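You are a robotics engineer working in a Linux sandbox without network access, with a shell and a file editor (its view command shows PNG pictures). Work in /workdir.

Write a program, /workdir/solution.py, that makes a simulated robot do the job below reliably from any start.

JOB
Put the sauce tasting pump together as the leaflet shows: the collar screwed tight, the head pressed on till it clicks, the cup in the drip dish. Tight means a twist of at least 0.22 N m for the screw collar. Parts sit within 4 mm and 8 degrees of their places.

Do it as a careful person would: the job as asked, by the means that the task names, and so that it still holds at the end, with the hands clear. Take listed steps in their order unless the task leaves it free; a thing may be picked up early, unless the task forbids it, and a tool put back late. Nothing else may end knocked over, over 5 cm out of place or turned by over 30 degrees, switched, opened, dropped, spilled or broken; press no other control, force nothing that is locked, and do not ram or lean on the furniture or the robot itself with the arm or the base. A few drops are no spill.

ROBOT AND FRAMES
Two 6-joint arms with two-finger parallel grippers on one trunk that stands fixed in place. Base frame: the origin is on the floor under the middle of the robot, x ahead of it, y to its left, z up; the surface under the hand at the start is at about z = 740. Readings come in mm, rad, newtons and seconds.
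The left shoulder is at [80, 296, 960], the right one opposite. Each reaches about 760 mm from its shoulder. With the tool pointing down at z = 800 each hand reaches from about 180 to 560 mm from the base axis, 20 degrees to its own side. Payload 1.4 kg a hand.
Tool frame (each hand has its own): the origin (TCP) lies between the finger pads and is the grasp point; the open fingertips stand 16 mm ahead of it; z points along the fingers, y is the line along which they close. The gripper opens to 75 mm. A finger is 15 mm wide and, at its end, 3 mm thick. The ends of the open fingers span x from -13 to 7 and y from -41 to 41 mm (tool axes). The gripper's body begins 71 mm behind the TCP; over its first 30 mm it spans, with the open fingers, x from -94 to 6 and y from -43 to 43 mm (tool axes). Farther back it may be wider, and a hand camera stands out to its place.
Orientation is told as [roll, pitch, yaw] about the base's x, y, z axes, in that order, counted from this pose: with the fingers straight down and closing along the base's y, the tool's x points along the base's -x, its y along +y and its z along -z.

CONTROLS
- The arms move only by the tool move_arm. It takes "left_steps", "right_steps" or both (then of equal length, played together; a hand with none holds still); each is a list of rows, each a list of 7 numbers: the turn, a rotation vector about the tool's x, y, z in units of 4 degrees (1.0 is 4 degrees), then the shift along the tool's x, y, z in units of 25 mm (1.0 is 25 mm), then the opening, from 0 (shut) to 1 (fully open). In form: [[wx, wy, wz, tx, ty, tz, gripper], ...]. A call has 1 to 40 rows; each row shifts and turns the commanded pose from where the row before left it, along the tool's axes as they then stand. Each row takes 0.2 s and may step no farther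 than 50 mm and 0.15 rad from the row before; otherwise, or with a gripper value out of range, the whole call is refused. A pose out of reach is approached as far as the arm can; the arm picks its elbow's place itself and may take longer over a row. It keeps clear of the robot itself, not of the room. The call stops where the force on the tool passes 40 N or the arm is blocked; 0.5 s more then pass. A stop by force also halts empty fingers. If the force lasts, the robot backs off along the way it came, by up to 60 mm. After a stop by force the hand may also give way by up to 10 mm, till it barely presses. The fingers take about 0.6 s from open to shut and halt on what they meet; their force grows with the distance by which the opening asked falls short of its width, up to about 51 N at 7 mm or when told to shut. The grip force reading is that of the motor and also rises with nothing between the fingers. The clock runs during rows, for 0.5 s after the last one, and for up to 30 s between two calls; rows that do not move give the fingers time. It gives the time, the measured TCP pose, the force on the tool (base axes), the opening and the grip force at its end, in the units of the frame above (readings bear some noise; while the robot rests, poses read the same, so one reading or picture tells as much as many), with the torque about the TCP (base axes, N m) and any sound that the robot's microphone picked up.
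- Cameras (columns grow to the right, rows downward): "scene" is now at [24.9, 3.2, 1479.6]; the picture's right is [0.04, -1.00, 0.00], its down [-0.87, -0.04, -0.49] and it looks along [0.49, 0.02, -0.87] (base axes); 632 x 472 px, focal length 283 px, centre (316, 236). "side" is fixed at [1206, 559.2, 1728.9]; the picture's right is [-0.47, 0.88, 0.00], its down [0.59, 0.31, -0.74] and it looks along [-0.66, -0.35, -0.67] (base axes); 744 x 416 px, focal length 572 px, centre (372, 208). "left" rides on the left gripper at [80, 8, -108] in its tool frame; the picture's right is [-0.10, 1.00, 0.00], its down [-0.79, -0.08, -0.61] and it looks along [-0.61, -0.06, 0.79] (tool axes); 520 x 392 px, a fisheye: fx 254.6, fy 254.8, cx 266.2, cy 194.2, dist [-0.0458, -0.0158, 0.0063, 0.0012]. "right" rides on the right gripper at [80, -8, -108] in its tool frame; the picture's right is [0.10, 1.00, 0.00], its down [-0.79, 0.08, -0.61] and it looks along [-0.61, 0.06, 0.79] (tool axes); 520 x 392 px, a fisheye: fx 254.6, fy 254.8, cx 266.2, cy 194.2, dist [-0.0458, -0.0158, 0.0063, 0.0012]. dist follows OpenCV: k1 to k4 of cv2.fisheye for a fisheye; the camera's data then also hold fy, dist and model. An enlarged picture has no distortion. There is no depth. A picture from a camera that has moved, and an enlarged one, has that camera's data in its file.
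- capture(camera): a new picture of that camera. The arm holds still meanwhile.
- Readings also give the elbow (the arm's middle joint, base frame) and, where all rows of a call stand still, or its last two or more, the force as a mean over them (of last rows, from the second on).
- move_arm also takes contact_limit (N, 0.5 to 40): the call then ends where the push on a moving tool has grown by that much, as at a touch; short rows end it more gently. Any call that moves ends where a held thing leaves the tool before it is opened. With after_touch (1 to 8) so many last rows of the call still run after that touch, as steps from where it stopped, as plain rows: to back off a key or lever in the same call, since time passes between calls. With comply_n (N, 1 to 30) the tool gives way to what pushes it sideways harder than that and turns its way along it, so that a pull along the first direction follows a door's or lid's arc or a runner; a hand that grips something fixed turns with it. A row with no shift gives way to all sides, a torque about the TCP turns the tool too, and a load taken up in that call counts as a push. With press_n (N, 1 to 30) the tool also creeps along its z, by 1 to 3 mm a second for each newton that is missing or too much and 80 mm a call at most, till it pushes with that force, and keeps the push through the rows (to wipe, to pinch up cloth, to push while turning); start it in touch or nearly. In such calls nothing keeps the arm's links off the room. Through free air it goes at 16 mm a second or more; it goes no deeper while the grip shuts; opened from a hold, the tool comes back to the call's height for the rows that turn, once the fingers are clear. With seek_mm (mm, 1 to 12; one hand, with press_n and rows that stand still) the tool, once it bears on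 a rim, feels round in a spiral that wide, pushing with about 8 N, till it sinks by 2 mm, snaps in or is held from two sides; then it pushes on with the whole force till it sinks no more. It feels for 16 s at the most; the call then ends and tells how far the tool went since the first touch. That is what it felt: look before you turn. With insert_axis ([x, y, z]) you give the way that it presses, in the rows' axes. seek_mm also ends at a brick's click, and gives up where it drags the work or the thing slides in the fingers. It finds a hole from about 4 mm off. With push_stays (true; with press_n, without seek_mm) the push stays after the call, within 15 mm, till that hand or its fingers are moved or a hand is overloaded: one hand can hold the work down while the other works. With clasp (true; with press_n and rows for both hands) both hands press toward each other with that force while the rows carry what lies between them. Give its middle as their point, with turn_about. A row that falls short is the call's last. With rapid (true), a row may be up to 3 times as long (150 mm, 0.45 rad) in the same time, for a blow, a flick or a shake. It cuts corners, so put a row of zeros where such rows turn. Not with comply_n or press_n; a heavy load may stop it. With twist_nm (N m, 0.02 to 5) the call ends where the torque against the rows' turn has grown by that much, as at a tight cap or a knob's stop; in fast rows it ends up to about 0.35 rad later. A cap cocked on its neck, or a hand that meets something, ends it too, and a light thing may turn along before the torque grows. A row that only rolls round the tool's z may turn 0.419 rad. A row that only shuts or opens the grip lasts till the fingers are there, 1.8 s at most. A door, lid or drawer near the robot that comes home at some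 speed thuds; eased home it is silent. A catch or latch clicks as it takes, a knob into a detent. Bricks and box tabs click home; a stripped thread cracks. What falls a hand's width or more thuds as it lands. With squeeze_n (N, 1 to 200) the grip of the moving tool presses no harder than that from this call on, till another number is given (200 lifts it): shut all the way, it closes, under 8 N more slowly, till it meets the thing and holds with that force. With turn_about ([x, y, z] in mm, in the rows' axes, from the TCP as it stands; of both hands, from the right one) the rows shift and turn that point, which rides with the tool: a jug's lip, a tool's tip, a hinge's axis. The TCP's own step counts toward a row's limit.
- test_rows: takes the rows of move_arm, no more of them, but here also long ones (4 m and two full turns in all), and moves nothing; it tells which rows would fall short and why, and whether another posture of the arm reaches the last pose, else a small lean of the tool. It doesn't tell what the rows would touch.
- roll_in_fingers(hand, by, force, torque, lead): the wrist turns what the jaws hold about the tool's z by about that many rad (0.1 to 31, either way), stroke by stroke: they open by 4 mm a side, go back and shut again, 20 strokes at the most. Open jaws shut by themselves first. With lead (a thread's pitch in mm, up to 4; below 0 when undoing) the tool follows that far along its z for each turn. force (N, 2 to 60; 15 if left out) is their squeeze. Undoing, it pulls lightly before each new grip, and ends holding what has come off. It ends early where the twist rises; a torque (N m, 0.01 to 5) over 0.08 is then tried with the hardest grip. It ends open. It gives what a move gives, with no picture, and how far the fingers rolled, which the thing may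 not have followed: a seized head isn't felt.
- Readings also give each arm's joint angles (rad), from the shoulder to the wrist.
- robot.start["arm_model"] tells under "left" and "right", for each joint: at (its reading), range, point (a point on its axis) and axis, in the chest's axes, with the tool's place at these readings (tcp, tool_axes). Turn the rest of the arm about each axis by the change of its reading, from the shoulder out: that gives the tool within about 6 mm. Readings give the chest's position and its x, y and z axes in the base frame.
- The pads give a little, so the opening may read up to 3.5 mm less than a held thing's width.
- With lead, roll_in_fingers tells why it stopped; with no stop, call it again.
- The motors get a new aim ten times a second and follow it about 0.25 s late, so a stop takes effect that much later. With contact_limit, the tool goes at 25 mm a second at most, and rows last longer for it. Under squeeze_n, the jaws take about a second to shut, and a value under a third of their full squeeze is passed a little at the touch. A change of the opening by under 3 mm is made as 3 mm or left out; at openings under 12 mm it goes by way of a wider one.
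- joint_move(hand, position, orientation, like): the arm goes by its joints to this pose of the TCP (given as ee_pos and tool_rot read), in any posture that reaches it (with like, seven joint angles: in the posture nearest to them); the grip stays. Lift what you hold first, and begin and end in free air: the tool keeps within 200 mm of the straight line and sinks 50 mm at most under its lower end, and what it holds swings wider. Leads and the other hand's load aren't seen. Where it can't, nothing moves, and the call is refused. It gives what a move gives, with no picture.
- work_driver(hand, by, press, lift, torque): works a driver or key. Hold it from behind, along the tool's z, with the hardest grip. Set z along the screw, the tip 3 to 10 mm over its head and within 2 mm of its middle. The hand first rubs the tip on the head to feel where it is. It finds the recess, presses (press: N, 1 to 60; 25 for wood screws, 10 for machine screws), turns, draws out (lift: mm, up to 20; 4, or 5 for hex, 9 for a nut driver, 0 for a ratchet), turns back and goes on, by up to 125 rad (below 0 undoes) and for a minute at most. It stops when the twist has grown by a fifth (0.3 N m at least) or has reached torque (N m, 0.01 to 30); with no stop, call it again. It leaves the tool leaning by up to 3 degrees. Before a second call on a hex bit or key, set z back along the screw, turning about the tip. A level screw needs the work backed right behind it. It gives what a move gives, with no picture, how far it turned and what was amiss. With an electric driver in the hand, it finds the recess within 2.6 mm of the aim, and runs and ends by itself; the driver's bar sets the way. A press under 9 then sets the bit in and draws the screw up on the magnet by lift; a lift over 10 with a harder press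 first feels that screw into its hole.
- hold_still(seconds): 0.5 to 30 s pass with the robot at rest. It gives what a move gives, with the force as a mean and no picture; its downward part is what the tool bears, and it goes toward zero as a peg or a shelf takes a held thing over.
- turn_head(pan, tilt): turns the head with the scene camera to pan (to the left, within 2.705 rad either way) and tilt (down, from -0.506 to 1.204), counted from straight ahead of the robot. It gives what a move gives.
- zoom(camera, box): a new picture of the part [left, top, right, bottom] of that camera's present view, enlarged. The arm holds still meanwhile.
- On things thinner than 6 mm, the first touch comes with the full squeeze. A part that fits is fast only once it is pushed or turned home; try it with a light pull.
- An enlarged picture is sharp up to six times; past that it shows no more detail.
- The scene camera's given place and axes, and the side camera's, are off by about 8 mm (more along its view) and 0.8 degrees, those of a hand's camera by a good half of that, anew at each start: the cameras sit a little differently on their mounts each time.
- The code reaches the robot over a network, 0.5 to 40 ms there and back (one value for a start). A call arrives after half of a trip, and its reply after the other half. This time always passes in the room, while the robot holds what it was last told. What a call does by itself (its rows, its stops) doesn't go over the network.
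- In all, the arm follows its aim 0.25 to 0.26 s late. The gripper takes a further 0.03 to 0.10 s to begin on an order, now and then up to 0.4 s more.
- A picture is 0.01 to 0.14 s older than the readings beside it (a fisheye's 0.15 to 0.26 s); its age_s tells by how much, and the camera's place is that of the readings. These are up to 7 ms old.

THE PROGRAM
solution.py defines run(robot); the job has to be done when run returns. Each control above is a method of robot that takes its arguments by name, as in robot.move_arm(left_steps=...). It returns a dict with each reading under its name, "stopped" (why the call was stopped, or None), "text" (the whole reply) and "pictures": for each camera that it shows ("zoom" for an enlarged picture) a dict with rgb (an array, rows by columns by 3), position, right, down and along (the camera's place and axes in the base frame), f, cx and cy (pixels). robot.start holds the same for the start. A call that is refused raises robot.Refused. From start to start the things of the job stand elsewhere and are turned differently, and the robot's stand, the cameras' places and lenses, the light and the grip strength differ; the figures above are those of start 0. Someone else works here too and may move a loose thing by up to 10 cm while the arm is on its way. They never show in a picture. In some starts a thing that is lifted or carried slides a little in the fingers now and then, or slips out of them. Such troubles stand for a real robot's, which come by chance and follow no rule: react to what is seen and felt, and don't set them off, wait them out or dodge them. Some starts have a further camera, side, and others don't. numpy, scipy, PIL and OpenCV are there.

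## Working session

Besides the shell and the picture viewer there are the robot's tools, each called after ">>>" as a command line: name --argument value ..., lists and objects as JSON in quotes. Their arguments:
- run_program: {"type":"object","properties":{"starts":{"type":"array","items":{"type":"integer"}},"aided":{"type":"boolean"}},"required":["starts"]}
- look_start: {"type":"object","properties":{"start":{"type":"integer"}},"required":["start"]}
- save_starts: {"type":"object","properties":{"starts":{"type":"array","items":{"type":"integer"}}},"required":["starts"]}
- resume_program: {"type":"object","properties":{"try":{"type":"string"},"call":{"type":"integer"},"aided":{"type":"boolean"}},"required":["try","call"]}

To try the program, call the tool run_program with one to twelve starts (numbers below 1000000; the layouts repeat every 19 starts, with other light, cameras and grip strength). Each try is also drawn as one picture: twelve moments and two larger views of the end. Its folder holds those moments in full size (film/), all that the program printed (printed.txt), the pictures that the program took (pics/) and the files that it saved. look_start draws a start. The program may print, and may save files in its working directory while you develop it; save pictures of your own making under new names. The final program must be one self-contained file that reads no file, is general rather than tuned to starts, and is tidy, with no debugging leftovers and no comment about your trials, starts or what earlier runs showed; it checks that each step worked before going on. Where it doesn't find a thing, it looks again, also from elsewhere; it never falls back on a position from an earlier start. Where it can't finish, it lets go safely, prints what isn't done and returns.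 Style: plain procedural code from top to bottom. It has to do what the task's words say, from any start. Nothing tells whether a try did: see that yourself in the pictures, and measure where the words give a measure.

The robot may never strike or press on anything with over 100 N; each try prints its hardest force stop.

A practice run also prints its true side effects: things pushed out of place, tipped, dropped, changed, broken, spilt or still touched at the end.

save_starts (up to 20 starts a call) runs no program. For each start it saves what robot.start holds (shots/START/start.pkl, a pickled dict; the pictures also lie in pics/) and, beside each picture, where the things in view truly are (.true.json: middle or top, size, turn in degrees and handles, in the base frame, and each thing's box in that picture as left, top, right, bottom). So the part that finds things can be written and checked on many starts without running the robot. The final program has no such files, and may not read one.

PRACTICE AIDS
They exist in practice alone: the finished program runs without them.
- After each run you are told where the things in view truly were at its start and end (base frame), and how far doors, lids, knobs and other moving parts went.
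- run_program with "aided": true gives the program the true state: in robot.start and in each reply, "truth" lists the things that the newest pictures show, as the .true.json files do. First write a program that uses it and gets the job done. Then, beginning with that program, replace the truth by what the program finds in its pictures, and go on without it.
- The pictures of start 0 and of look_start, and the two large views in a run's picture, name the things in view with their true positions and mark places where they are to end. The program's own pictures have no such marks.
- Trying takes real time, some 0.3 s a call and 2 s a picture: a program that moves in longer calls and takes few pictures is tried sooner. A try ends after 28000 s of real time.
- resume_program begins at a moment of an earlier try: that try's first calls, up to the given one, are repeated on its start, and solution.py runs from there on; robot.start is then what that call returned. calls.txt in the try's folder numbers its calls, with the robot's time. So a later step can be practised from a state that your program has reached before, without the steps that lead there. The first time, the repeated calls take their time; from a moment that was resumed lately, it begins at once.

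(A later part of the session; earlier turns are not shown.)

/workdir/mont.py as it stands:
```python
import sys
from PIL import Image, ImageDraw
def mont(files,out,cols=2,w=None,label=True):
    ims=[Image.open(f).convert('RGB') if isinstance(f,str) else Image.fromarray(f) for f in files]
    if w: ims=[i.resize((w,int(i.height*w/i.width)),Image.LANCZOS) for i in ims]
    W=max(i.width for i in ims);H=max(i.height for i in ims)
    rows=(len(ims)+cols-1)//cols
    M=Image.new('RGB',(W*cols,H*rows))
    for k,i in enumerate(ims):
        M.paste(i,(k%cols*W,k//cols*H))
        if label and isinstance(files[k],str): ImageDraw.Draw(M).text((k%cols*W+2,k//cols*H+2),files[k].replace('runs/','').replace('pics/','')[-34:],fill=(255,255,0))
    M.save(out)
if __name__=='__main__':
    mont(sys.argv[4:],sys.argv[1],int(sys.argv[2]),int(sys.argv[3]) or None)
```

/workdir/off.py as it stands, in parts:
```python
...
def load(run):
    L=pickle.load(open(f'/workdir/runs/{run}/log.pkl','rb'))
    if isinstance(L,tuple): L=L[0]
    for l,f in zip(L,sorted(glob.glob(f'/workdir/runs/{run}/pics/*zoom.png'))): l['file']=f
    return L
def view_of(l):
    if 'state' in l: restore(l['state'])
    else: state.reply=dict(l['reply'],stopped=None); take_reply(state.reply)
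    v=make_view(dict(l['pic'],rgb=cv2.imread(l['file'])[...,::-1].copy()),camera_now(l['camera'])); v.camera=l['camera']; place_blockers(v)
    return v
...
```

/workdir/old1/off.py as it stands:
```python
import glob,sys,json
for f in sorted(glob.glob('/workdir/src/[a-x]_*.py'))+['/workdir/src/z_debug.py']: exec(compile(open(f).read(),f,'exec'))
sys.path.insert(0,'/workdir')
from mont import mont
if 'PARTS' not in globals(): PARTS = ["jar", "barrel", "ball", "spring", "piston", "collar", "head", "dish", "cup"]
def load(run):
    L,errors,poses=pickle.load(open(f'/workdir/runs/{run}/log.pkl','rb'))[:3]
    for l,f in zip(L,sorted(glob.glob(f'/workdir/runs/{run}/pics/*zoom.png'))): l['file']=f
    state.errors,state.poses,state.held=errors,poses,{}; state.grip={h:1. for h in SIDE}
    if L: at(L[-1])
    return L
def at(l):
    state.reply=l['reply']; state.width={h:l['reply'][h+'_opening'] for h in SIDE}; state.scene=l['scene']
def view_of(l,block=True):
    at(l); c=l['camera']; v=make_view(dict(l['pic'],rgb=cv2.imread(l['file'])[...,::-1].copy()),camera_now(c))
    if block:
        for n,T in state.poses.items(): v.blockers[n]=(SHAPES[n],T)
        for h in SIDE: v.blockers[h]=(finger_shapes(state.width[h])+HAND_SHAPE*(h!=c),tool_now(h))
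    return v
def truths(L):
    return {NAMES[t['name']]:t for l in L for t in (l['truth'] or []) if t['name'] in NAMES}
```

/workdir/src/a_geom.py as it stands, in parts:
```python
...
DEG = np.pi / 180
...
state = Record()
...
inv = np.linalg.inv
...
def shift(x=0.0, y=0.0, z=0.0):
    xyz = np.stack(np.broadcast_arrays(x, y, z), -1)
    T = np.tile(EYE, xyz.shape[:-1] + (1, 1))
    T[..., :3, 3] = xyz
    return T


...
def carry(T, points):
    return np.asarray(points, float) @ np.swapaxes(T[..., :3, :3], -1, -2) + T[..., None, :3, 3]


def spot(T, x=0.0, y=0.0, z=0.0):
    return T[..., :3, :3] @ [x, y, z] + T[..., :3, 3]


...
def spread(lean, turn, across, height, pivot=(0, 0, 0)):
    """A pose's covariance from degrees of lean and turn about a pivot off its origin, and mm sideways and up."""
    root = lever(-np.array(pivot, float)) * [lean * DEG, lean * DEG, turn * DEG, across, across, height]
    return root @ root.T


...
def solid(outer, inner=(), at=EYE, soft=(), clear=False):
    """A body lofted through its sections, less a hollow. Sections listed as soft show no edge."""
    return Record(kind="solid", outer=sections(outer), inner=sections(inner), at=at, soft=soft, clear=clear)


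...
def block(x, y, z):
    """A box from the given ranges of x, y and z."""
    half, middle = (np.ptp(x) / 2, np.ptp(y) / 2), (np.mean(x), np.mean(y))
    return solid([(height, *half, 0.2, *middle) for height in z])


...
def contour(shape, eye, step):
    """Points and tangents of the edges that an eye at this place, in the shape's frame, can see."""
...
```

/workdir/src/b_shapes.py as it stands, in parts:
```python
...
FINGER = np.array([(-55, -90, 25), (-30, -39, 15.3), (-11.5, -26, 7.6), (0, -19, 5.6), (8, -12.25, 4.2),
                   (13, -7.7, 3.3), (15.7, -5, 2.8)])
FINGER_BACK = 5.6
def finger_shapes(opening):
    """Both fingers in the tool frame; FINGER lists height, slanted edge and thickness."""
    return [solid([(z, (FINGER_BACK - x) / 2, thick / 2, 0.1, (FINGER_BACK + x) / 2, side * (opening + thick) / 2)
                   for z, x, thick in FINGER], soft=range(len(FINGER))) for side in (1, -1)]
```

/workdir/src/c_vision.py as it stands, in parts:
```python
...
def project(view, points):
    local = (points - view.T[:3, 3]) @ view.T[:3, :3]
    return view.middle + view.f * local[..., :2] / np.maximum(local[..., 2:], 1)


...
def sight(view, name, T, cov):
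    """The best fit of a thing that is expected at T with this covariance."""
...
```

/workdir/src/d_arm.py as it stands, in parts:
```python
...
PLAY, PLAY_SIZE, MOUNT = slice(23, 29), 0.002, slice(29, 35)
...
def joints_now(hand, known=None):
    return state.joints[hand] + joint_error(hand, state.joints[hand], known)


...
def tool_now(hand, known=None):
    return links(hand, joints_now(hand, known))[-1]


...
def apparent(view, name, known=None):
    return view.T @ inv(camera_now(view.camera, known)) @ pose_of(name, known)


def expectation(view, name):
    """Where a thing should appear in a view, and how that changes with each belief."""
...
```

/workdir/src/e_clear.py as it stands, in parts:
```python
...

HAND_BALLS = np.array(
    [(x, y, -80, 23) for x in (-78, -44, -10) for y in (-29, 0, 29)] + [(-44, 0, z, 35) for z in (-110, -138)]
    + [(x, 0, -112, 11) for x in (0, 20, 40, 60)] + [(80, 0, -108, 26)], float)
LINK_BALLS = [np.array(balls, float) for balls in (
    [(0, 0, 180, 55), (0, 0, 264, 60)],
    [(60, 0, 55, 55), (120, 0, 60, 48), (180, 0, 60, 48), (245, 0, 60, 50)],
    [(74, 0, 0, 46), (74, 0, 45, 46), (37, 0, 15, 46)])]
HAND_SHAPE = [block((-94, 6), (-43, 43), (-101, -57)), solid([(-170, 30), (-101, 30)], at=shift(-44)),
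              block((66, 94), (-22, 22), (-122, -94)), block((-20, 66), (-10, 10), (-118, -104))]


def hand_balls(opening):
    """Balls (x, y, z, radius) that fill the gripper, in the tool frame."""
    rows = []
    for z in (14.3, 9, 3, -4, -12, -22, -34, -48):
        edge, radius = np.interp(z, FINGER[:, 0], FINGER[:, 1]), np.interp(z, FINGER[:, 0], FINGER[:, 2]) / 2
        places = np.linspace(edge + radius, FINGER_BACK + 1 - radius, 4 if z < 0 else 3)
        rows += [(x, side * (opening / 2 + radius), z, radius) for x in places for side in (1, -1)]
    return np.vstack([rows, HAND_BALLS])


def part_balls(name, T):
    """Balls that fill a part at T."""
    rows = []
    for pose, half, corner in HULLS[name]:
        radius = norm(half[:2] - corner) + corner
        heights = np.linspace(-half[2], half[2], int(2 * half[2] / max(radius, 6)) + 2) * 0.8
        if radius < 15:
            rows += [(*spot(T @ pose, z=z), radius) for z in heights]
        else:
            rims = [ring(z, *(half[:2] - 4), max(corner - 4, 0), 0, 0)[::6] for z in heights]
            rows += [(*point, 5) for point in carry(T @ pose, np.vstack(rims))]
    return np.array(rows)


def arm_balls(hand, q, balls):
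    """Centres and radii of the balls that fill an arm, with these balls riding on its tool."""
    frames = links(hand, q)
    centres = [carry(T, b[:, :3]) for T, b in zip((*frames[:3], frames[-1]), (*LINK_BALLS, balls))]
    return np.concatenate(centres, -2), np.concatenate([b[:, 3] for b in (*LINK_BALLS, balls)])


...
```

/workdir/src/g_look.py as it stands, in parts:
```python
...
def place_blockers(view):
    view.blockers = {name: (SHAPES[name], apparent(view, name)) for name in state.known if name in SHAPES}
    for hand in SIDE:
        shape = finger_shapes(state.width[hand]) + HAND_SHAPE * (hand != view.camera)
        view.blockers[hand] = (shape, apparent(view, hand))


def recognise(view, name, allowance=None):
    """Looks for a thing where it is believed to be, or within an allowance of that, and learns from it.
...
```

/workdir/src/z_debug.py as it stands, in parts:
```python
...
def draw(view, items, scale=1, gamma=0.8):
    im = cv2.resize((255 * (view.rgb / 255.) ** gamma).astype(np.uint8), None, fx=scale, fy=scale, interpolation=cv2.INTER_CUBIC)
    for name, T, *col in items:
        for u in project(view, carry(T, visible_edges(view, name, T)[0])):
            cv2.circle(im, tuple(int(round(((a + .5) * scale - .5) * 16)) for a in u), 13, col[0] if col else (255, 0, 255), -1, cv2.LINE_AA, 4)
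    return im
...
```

View /workdir/m.png

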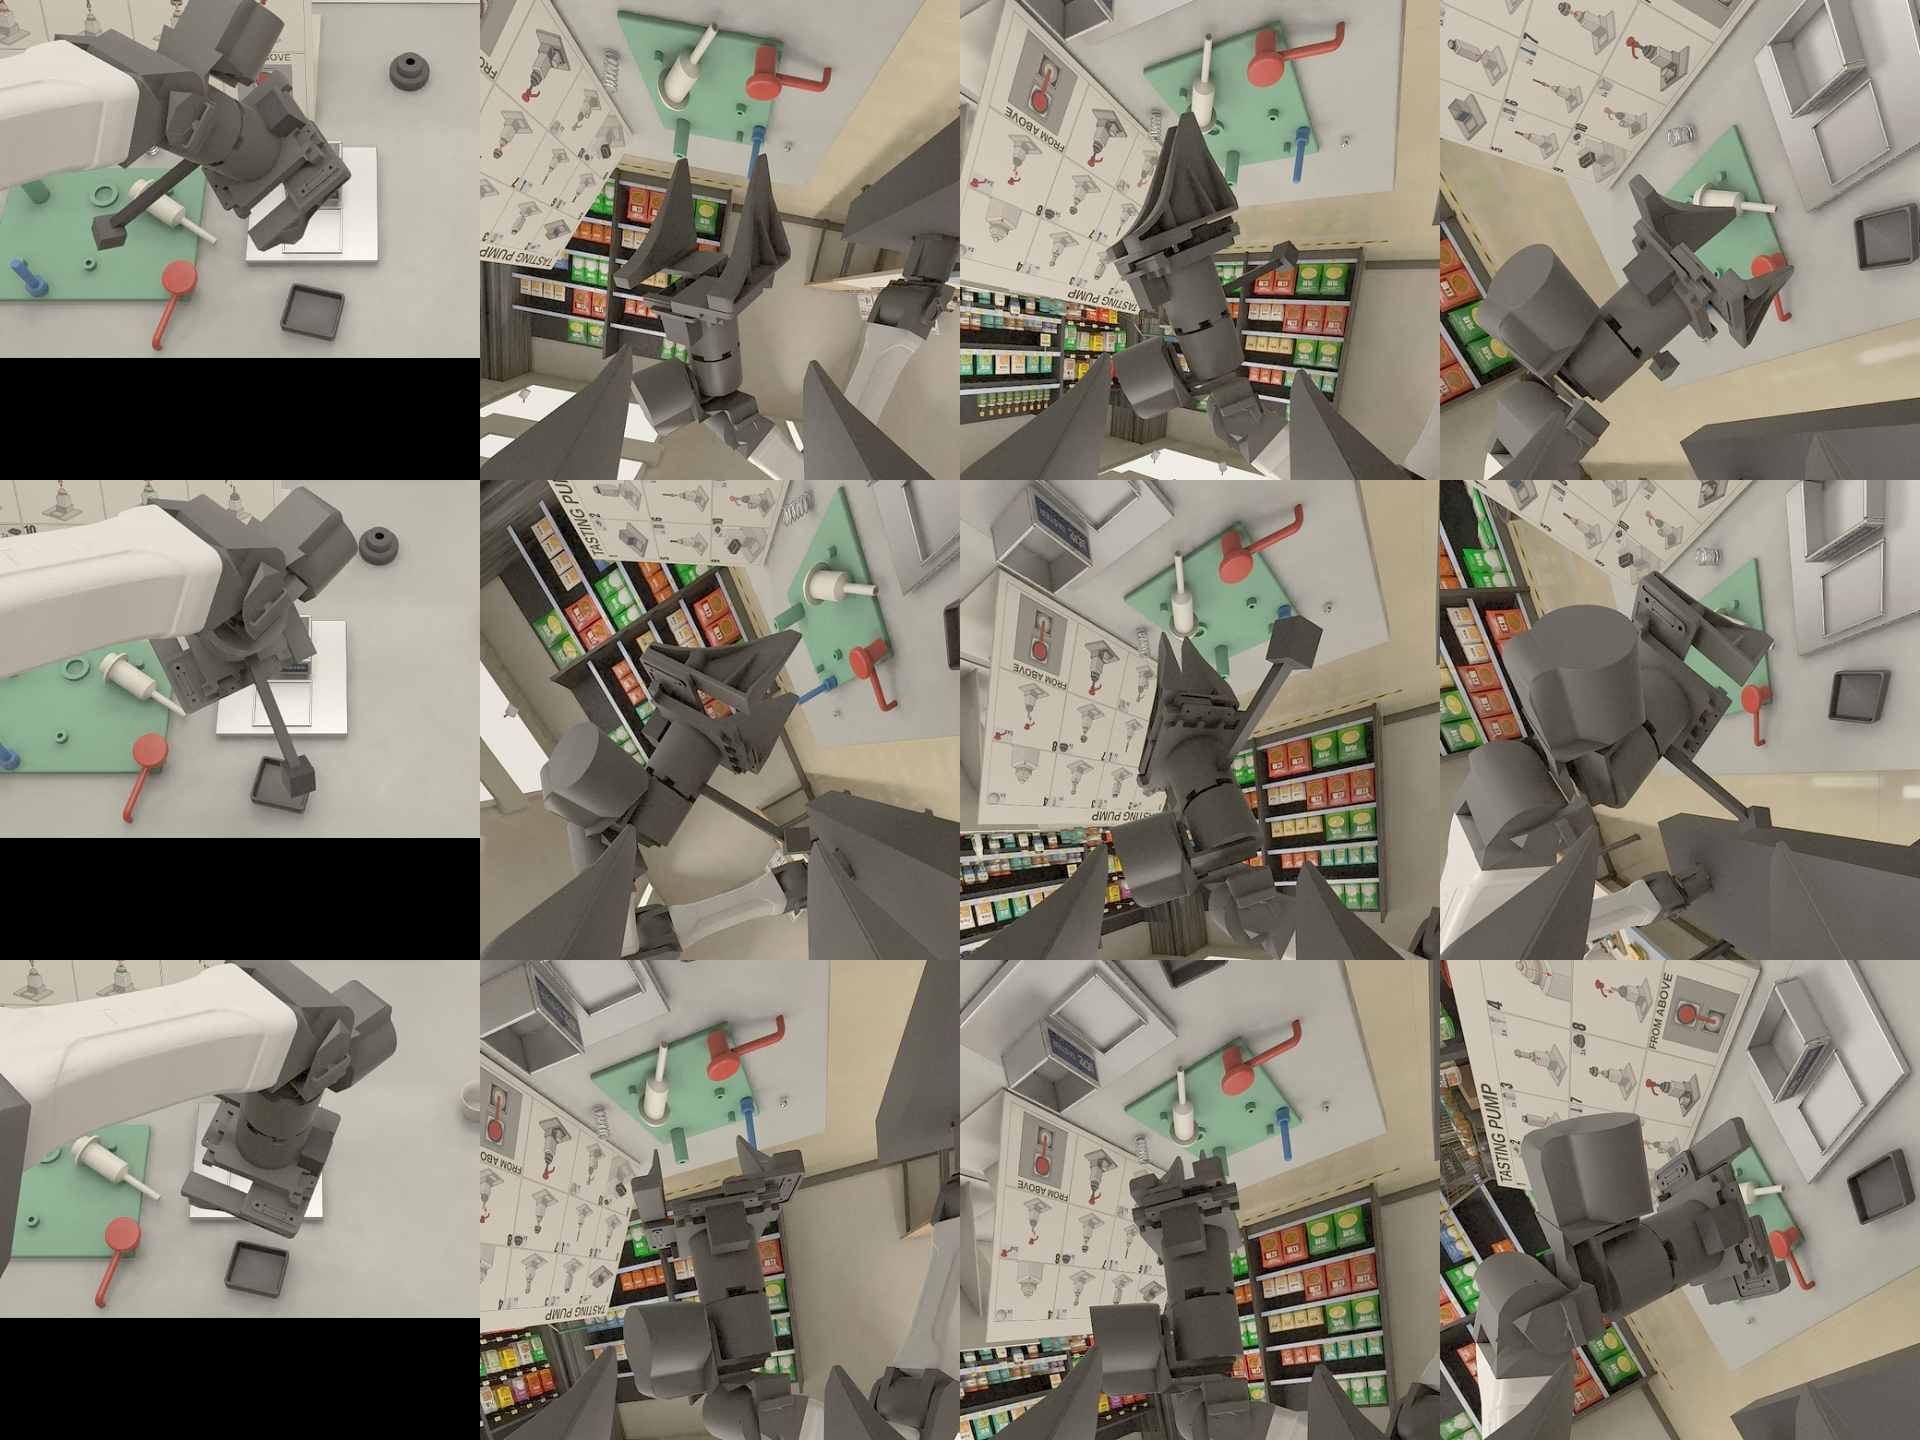

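```bash
cd /workdir; cat >> off.py <<'E'
def grid(ims,n,w=640,out='/workdir/m.png'):
    ims=[cv2.resize(i,(w,int(w*i.shape[0]/i.shape[1])),interpolation=cv2.INTER_AREA if w<i.shape[1] else cv2.INTER_CUBIC) for i in ims]; h=max(i.shape[0] for i in ims)
    ims=[np.pad(i,((0,h-i.shape[0]),(0,0),(0,0))) for i in ims]
    while len(ims)%n: ims.append(0*ims[0])
    cv2.imwrite(out,np.vstack([np.hstack(ims[i:i+n]) for i in range(0,len(ims),n)])[...,::-1])
E
cat > /tmp/g2.py <<'E'
exec(open('/workdir/off.py').read())
L=load('013_start0')
ims=[]
for k in (26,27,28,30,31,34):
    v=view_of(L[k]); S=2
    im=cv2.resize((255*(v.rgb/255.)**0.45).astype(np.uint8),None,fx=S,fy=S,interpolation=cv2.INTER_CUBIC)
    T=apparent(v,'left')
    c,r=arm_balls('left',joints_now('left'),hand_balls(state.width['left']))
    mask=np.zeros(im.shape[:2],np.uint8)
    for p,rr in zip(c,r):
        d=spot(inv(v.T),*p)[2]
        if d>60: cv2.circle(mask,tuple(int(a*S) for a in project(v,p)),int(rr*v.f/d*S),255,-1)
    cs,_=cv2.findContours(mask,cv2.RETR_LIST,cv2.CHAIN_APPROX_NONE); cv2.drawContours(im,cs,-1,(0,255,255),1)
    pts,_=contour(finger_shapes(state.width['left']),spot(inv(T)@v.T),1.5)
    for u in project(v,carry(T,pts)): cv2.circle(im,tuple(int(a*S) for a in u),1,(255,0,255),-1)
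    ims.append(im[150:950,120:920])
grid(ims,3,660)
E
python3 /tmp/g2.py
```

```text
(no output)
```

View /workdir/m.png

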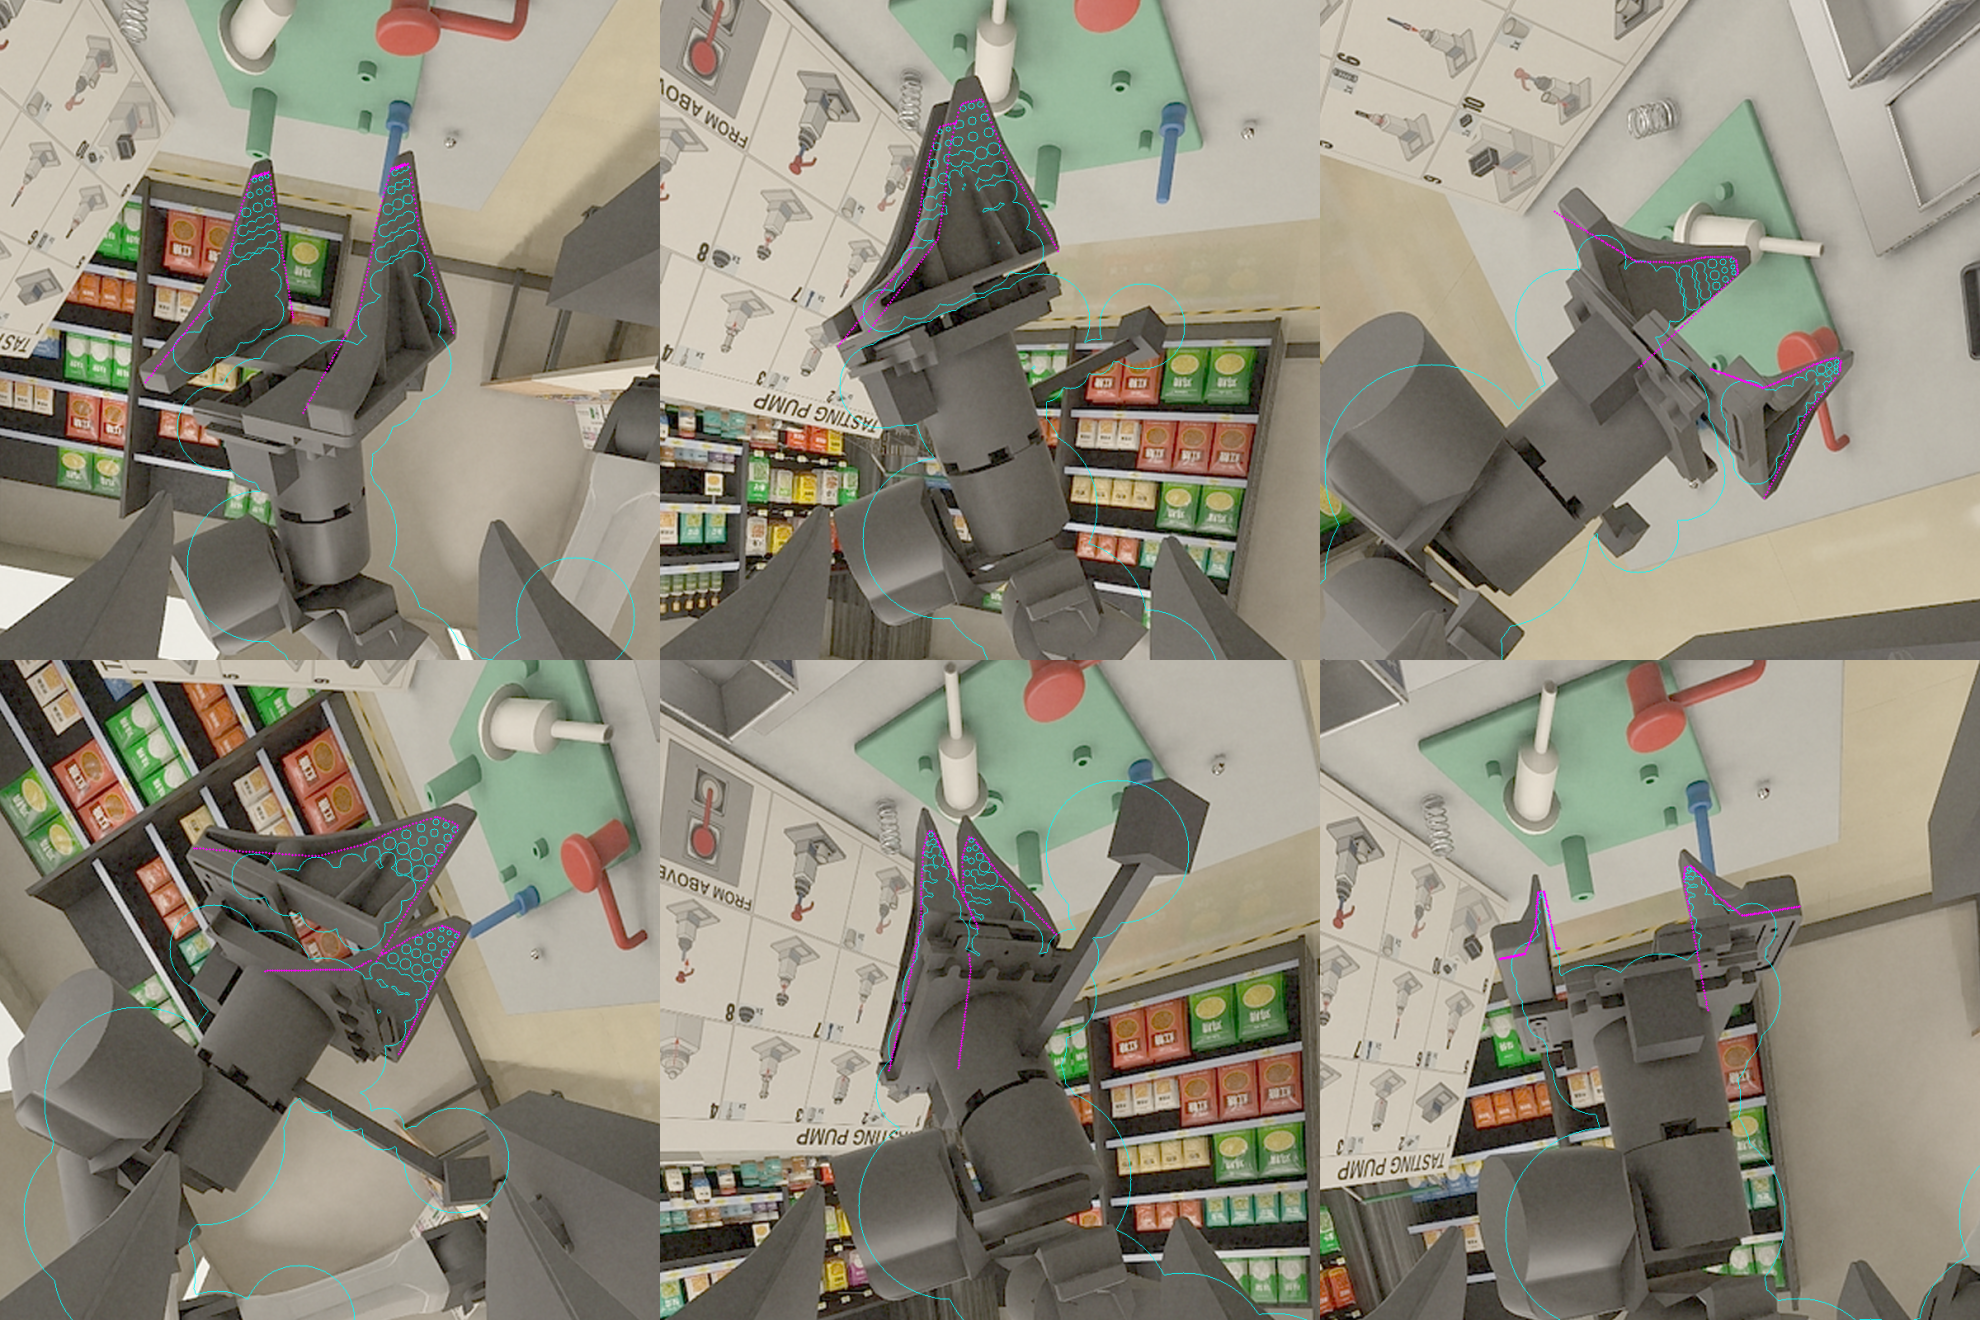

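```bash
cd /workdir; cat > /tmp/g3.py <<'E'
exec(open('/workdir/off.py').read())
L=load('013_start0')
ims=[]
for k in range(25,37):
    v=view_of(L[k])
    for n in ('stand','board'): recognise(v,n)
    place_blockers(v)
    T,H=expectation(v,'left'); cov=H@state.doubt@H.T
    big=cov*2+spread(1,1,5,5)
    fit=sight(v,'left',T,big)
    d=inv(T)@fit.T
    print(k,'q',round(fit.quality,2),'in tool frame',d[:3,3],Rotation.from_matrix(d[:3,:3]).as_rotvec()/DEG,'sd',np.sqrt(np.diag(cov))[3:])
    ims.append(draw(v,[('left',T,(0,255,255)),('left',fit.T),('board',apparent(v,'board')),('stand',apparent(v,'stand'))],2,0.45))
grid([ims[i][150:950,120:920] for i in (1,2,3,5,6,9)],3,660)
print(state.known['left'][MOUNT],state.known['right'][MOUNT])
E
python3 /tmp/g3.py
```

```text
      #-1 s stand q0.35 sh1.00 s1 d[-0.   0.2  0.2][ 0.9  0.1 -1. ]
      #-1 s board q0.62 sh0.84 s2 d[0.1 0.5 0. ][ 1.2  0.6 -1.4]
25 q 0.49 in tool frame [-3.08  2.99 -0.42] [0.15 0.17 0.01] sd [1.79 1.35 2.55]
      #-1 r stand q0.00 sh0.00 s0 d[0. 0. 0.][0. 0. 0.]
      #-1 r board q0.67 sh0.85 s1 d[-0.2  0.9 -0.5][-4.  -0.5 -2.9]
26 q 0.67 in tool frame [-1.05  0.74  4.17] [-0.03 -0.05  0.18] sd [1.82 1.55 2.32]
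      #-1 r stand q0.79 sh0.19 s1 d[-0.1  0.7 -0.4][-2.1 -2.5 -5.7]
      #-1 r board q0.65 sh0.94 s5 d[ 0.3 -0.   0.1][-2.8 -0.5  3.7]
27 q 0.74 in tool frame [-1.64 -0.1   5.13] [-0.25  0.1   0.12] sd [1.82 1.56 2.29]
      #-1 r stand q0.79 sh0.85 s2 d[ 0.2  0.9 -0.8][-0.9 -0.7 -8.6]
      #-1 r board q0.35 sh0.93 s1 d[-0.1  0.2 -0.3][0.2 0.5 0.5]
28 q 0.58 in tool frame [-3.27 -2.06  2.23] [-0.3  -0.03  0.23] sd [1.76 1.64 2.64]
      #-1 s stand q0.41 sh1.00 s2 d[-0.   0.2  0.3][ 0.9  0.2 -1. ]
      #-1 s board q0.49 sh0.69 s2 d[0.  0.3 0. ][ 0.8  0.4 -0.8]
29 q 0.31 in tool frame [  0.93 -12.42  -2.98] [ 0.3  -0.17 -0.16] sd [1.53 1.4  2.21]
      #-1 r stand q0.72 sh0.21 s0 d[-0.1  0.8 -0.4][-1.3 -1.8 -4.4]
      #-1 r board q0.66 sh0.83 s4 d[-0.1  0.3  0.3][-2.9  1.8  0.5]
30 q 0.7 in tool frame [ 2.23 -0.09  5.02] [0.07 0.22 0.39] sd [1.49 1.56 1.8 ]
      #-1 r stand q0.73 sh0.70 s1 d[-0.2  0.7 -0.2][-0.9 -1.6 -7.1]
      #-1 r board q0.61 sh0.93 s4 d[ 0.1 -0.1  0. ][-2.4 -0.4  2.8]
31 q 0.78 in tool frame [ 3.59 -2.59  3.8 ] [-0.19 -0.13  0.35] sd [1.56 1.51 1.86]
      #-1 r stand q0.81 sh0.75 s2 d[ 0.1  1.1 -0.6][-1.8 -1.4 -8.9]
      #-1 r board q0.30 sh0.94 s0 d[ 0.1 -0.  -0.1][0.1 0.1 0.7]
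32 q 0.66 in tool frame [ 3.28 -3.34  1.58] [-0.29 -0.59  0.66] sd [1.48 1.67 2.32]
      #-1 s stand q0.22 sh1.00 s1 d[-0.1 -0.1 -0.2][ 0.  -0.2 -0.7]
      #-1 s board q0.56 sh0.58 s2 d[-0.1  0.5 -0. ][ 1.1  0.6 -1.5]
33 q 0.47 in tool frame [-9.06  5.22 -0.48] [0.06 0.46 1.75] sd [1.44 1.29 1.99]
      #-1 r stand q0.71 sh0.67 s1 d[-0.6  0.1 -0.2][ 0.2 -3.4 -3.9]
      #-1 r board q0.69 sh0.88 s1 d[-0.5  0.1 -0.2][ 0.3  0.1 -0.1]
34 q 0.54 in tool frame [ 0.64  2.23 -0.26] [ 0.61 -0.08  0.08] sd [1.28 1.44 1.58]
      #-1 r stand q0.73 sh0.93 s3 d[-0.4  0.6  0. ][ 1.8 -0.3 -7.6]
      #-1 r board q0.67 sh0.91 s1 d[-0.1  0.2 -0.3][-0.6  0.2  0.2]
35 q 0.51 in tool frame [-2.3  -1.04  3.46] [ 0.09 -0.28 -0.21] sd [1.44 1.37 1.57]
      #-1 r stand q0.77 sh0.95 s3 d[-0.2  1.6 -0.6][ -0.8  -1.6 -15.1]
      #-1 r board q0.28 sh0.93 s1 d[-0.1 -0.  -0.1][-0.3 -0.3  1.9]
36 q 0.31 in tool frame [-1.    8.86  0.1 ] [-0.11 -0.02 -0.07] sd [1.55 1.68 1.99]
[ 0.   -0.   -0.    0.27 -0.54  2.39] [ 0.   -0.   -0.   -1.7   1.31  8.26]
```

View /workdir/m.png

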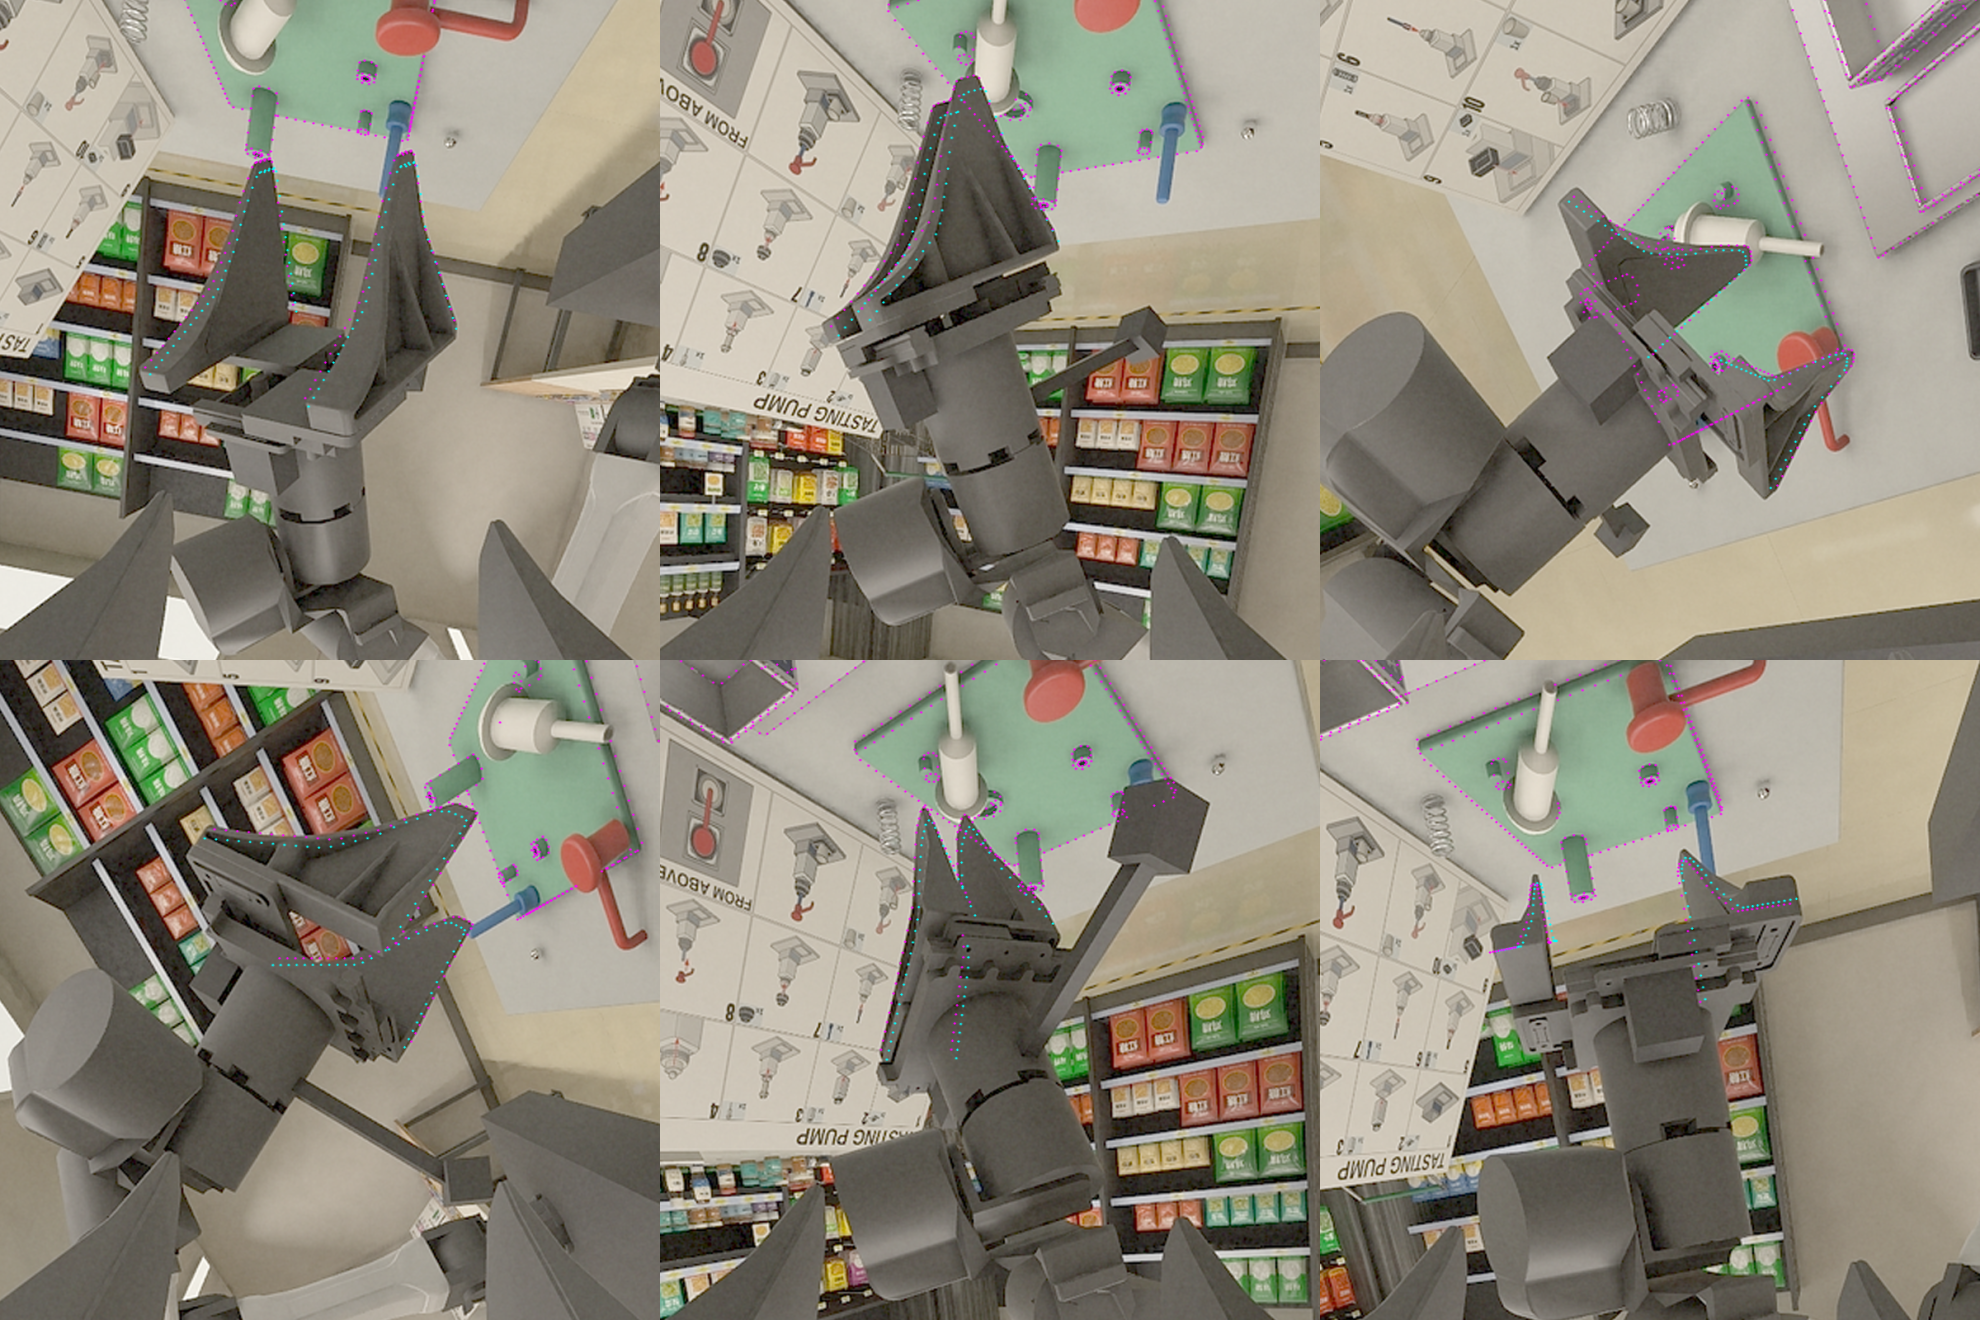

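```bash
cd /workdir; python3 - <<'E'
s=open('src/e_clear.py').read()
a=s.index('HAND_BALLS = '); b=s.index('def part_balls')
s=s[:a]+'''HAND_BALLS = np.array(
    [(x, y, -74, 14) for x in np.linspace(-82, -5, 5) for y in (-32, -11, 11, 32)] + [(-80, 0, -93, 19)]
    + [(-44, 0, z, 31) for z in (-100, -120, -140)] + [(x, 0, -113, 9) for x in range(-5, 70, 14)]
    + [(87, y, -117, 20) for y in (-8, 8)], float)
LINK_BALLS = [np.array(balls, float) for balls in (
    [(0, 0, 180, 55), (0, 0, 264, 60)],
    [(60, 0, 55, 55), (120, 0, 60, 48), (180, 0, 60, 48), (245, 0, 60, 50)],
    [(74, 0, 0, 42), (74, 0, 50, 42), (74, 0, 70, 42), (37, 0, 25, 42)])]
HAND_SHAPE = [block((-94, 6), (-43, 43), (-88, -57)), solid([(-170, 30), (-88, 30)], at=shift(-44)),
              block((70, 104), (-22, 22), (-134, -100)), block((-20, 70), (-10, 10), (-119, -107))]


def hand_balls(opening):
    """Balls (x, y, z, radius) that fill the gripper, in the tool frame."""
    rows = []
    for z, count in ((14.3, 3), (9, 3), (3, 3), (-4, 4), (-12, 4), (-22, 4), (-34, 4), (-46, 4), (-57, 5)):
        edge, radius = np.interp(z, FINGER[:, 0], FINGER[:, 1]), np.interp(z, FINGER[:, 0], FINGER[:, 2]) / 2
        places = np.linspace(edge + radius, FINGER_BACK + 1 - radius, count)
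        rows += [(x, side * (opening / 2 + radius), z, radius) for x in places for side in (1, -1)]
    return np.vstack([rows, HAND_BALLS])


'''+s[b:]
open('src/e_clear.py','w').write(s)
E
cat > /tmp/g2.py <<'E'
exec(open('/workdir/off.py').read())
VERBOSE=False
L=load('013_start0')
ims=[]
for k in (26,27,28,30,31,34,25,29,32):
    v=view_of(L[k]); S=2
    for n in ('stand','board'): recognise(v,n)
    place_blockers(v)
    T,H=expectation(v,'left'); cov=H@state.doubt@H.T
    T2=sight(v,'left',T,cov*2+spread(1,1,5,5)).T if v.camera!='scene' else T
    im=cv2.resize((255*(v.rgb/255.)**0.45).astype(np.uint8),None,fx=S,fy=S,interpolation=cv2.INTER_CUBIC)
    c,r=arm_balls('left',joints_now('left'),hand_balls(state.width['left']))
    c=carry(T2@inv(tool_now('left')),c)
    mask=np.zeros(im.shape[:2],np.uint8)
    for p,rr in zip(c,r):
        d=spot(inv(v.T),*p)[2]
        if d>60: cv2.circle(mask,tuple(int(a*S) for a in project(v,p)),int(rr*v.f/d*S),255,-1)
    cs,_=cv2.findContours(mask,cv2.RETR_LIST,cv2.CHAIN_APPROX_NONE); cv2.drawContours(im,cs,-1,(0,255,255),2)
    ims.append(im[150:1040,60:950] if v.camera!='scene' else im[:890,:890])
grid(ims,3,520)
E
python3 /tmp/g2.py
```

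```text
(no output)
```

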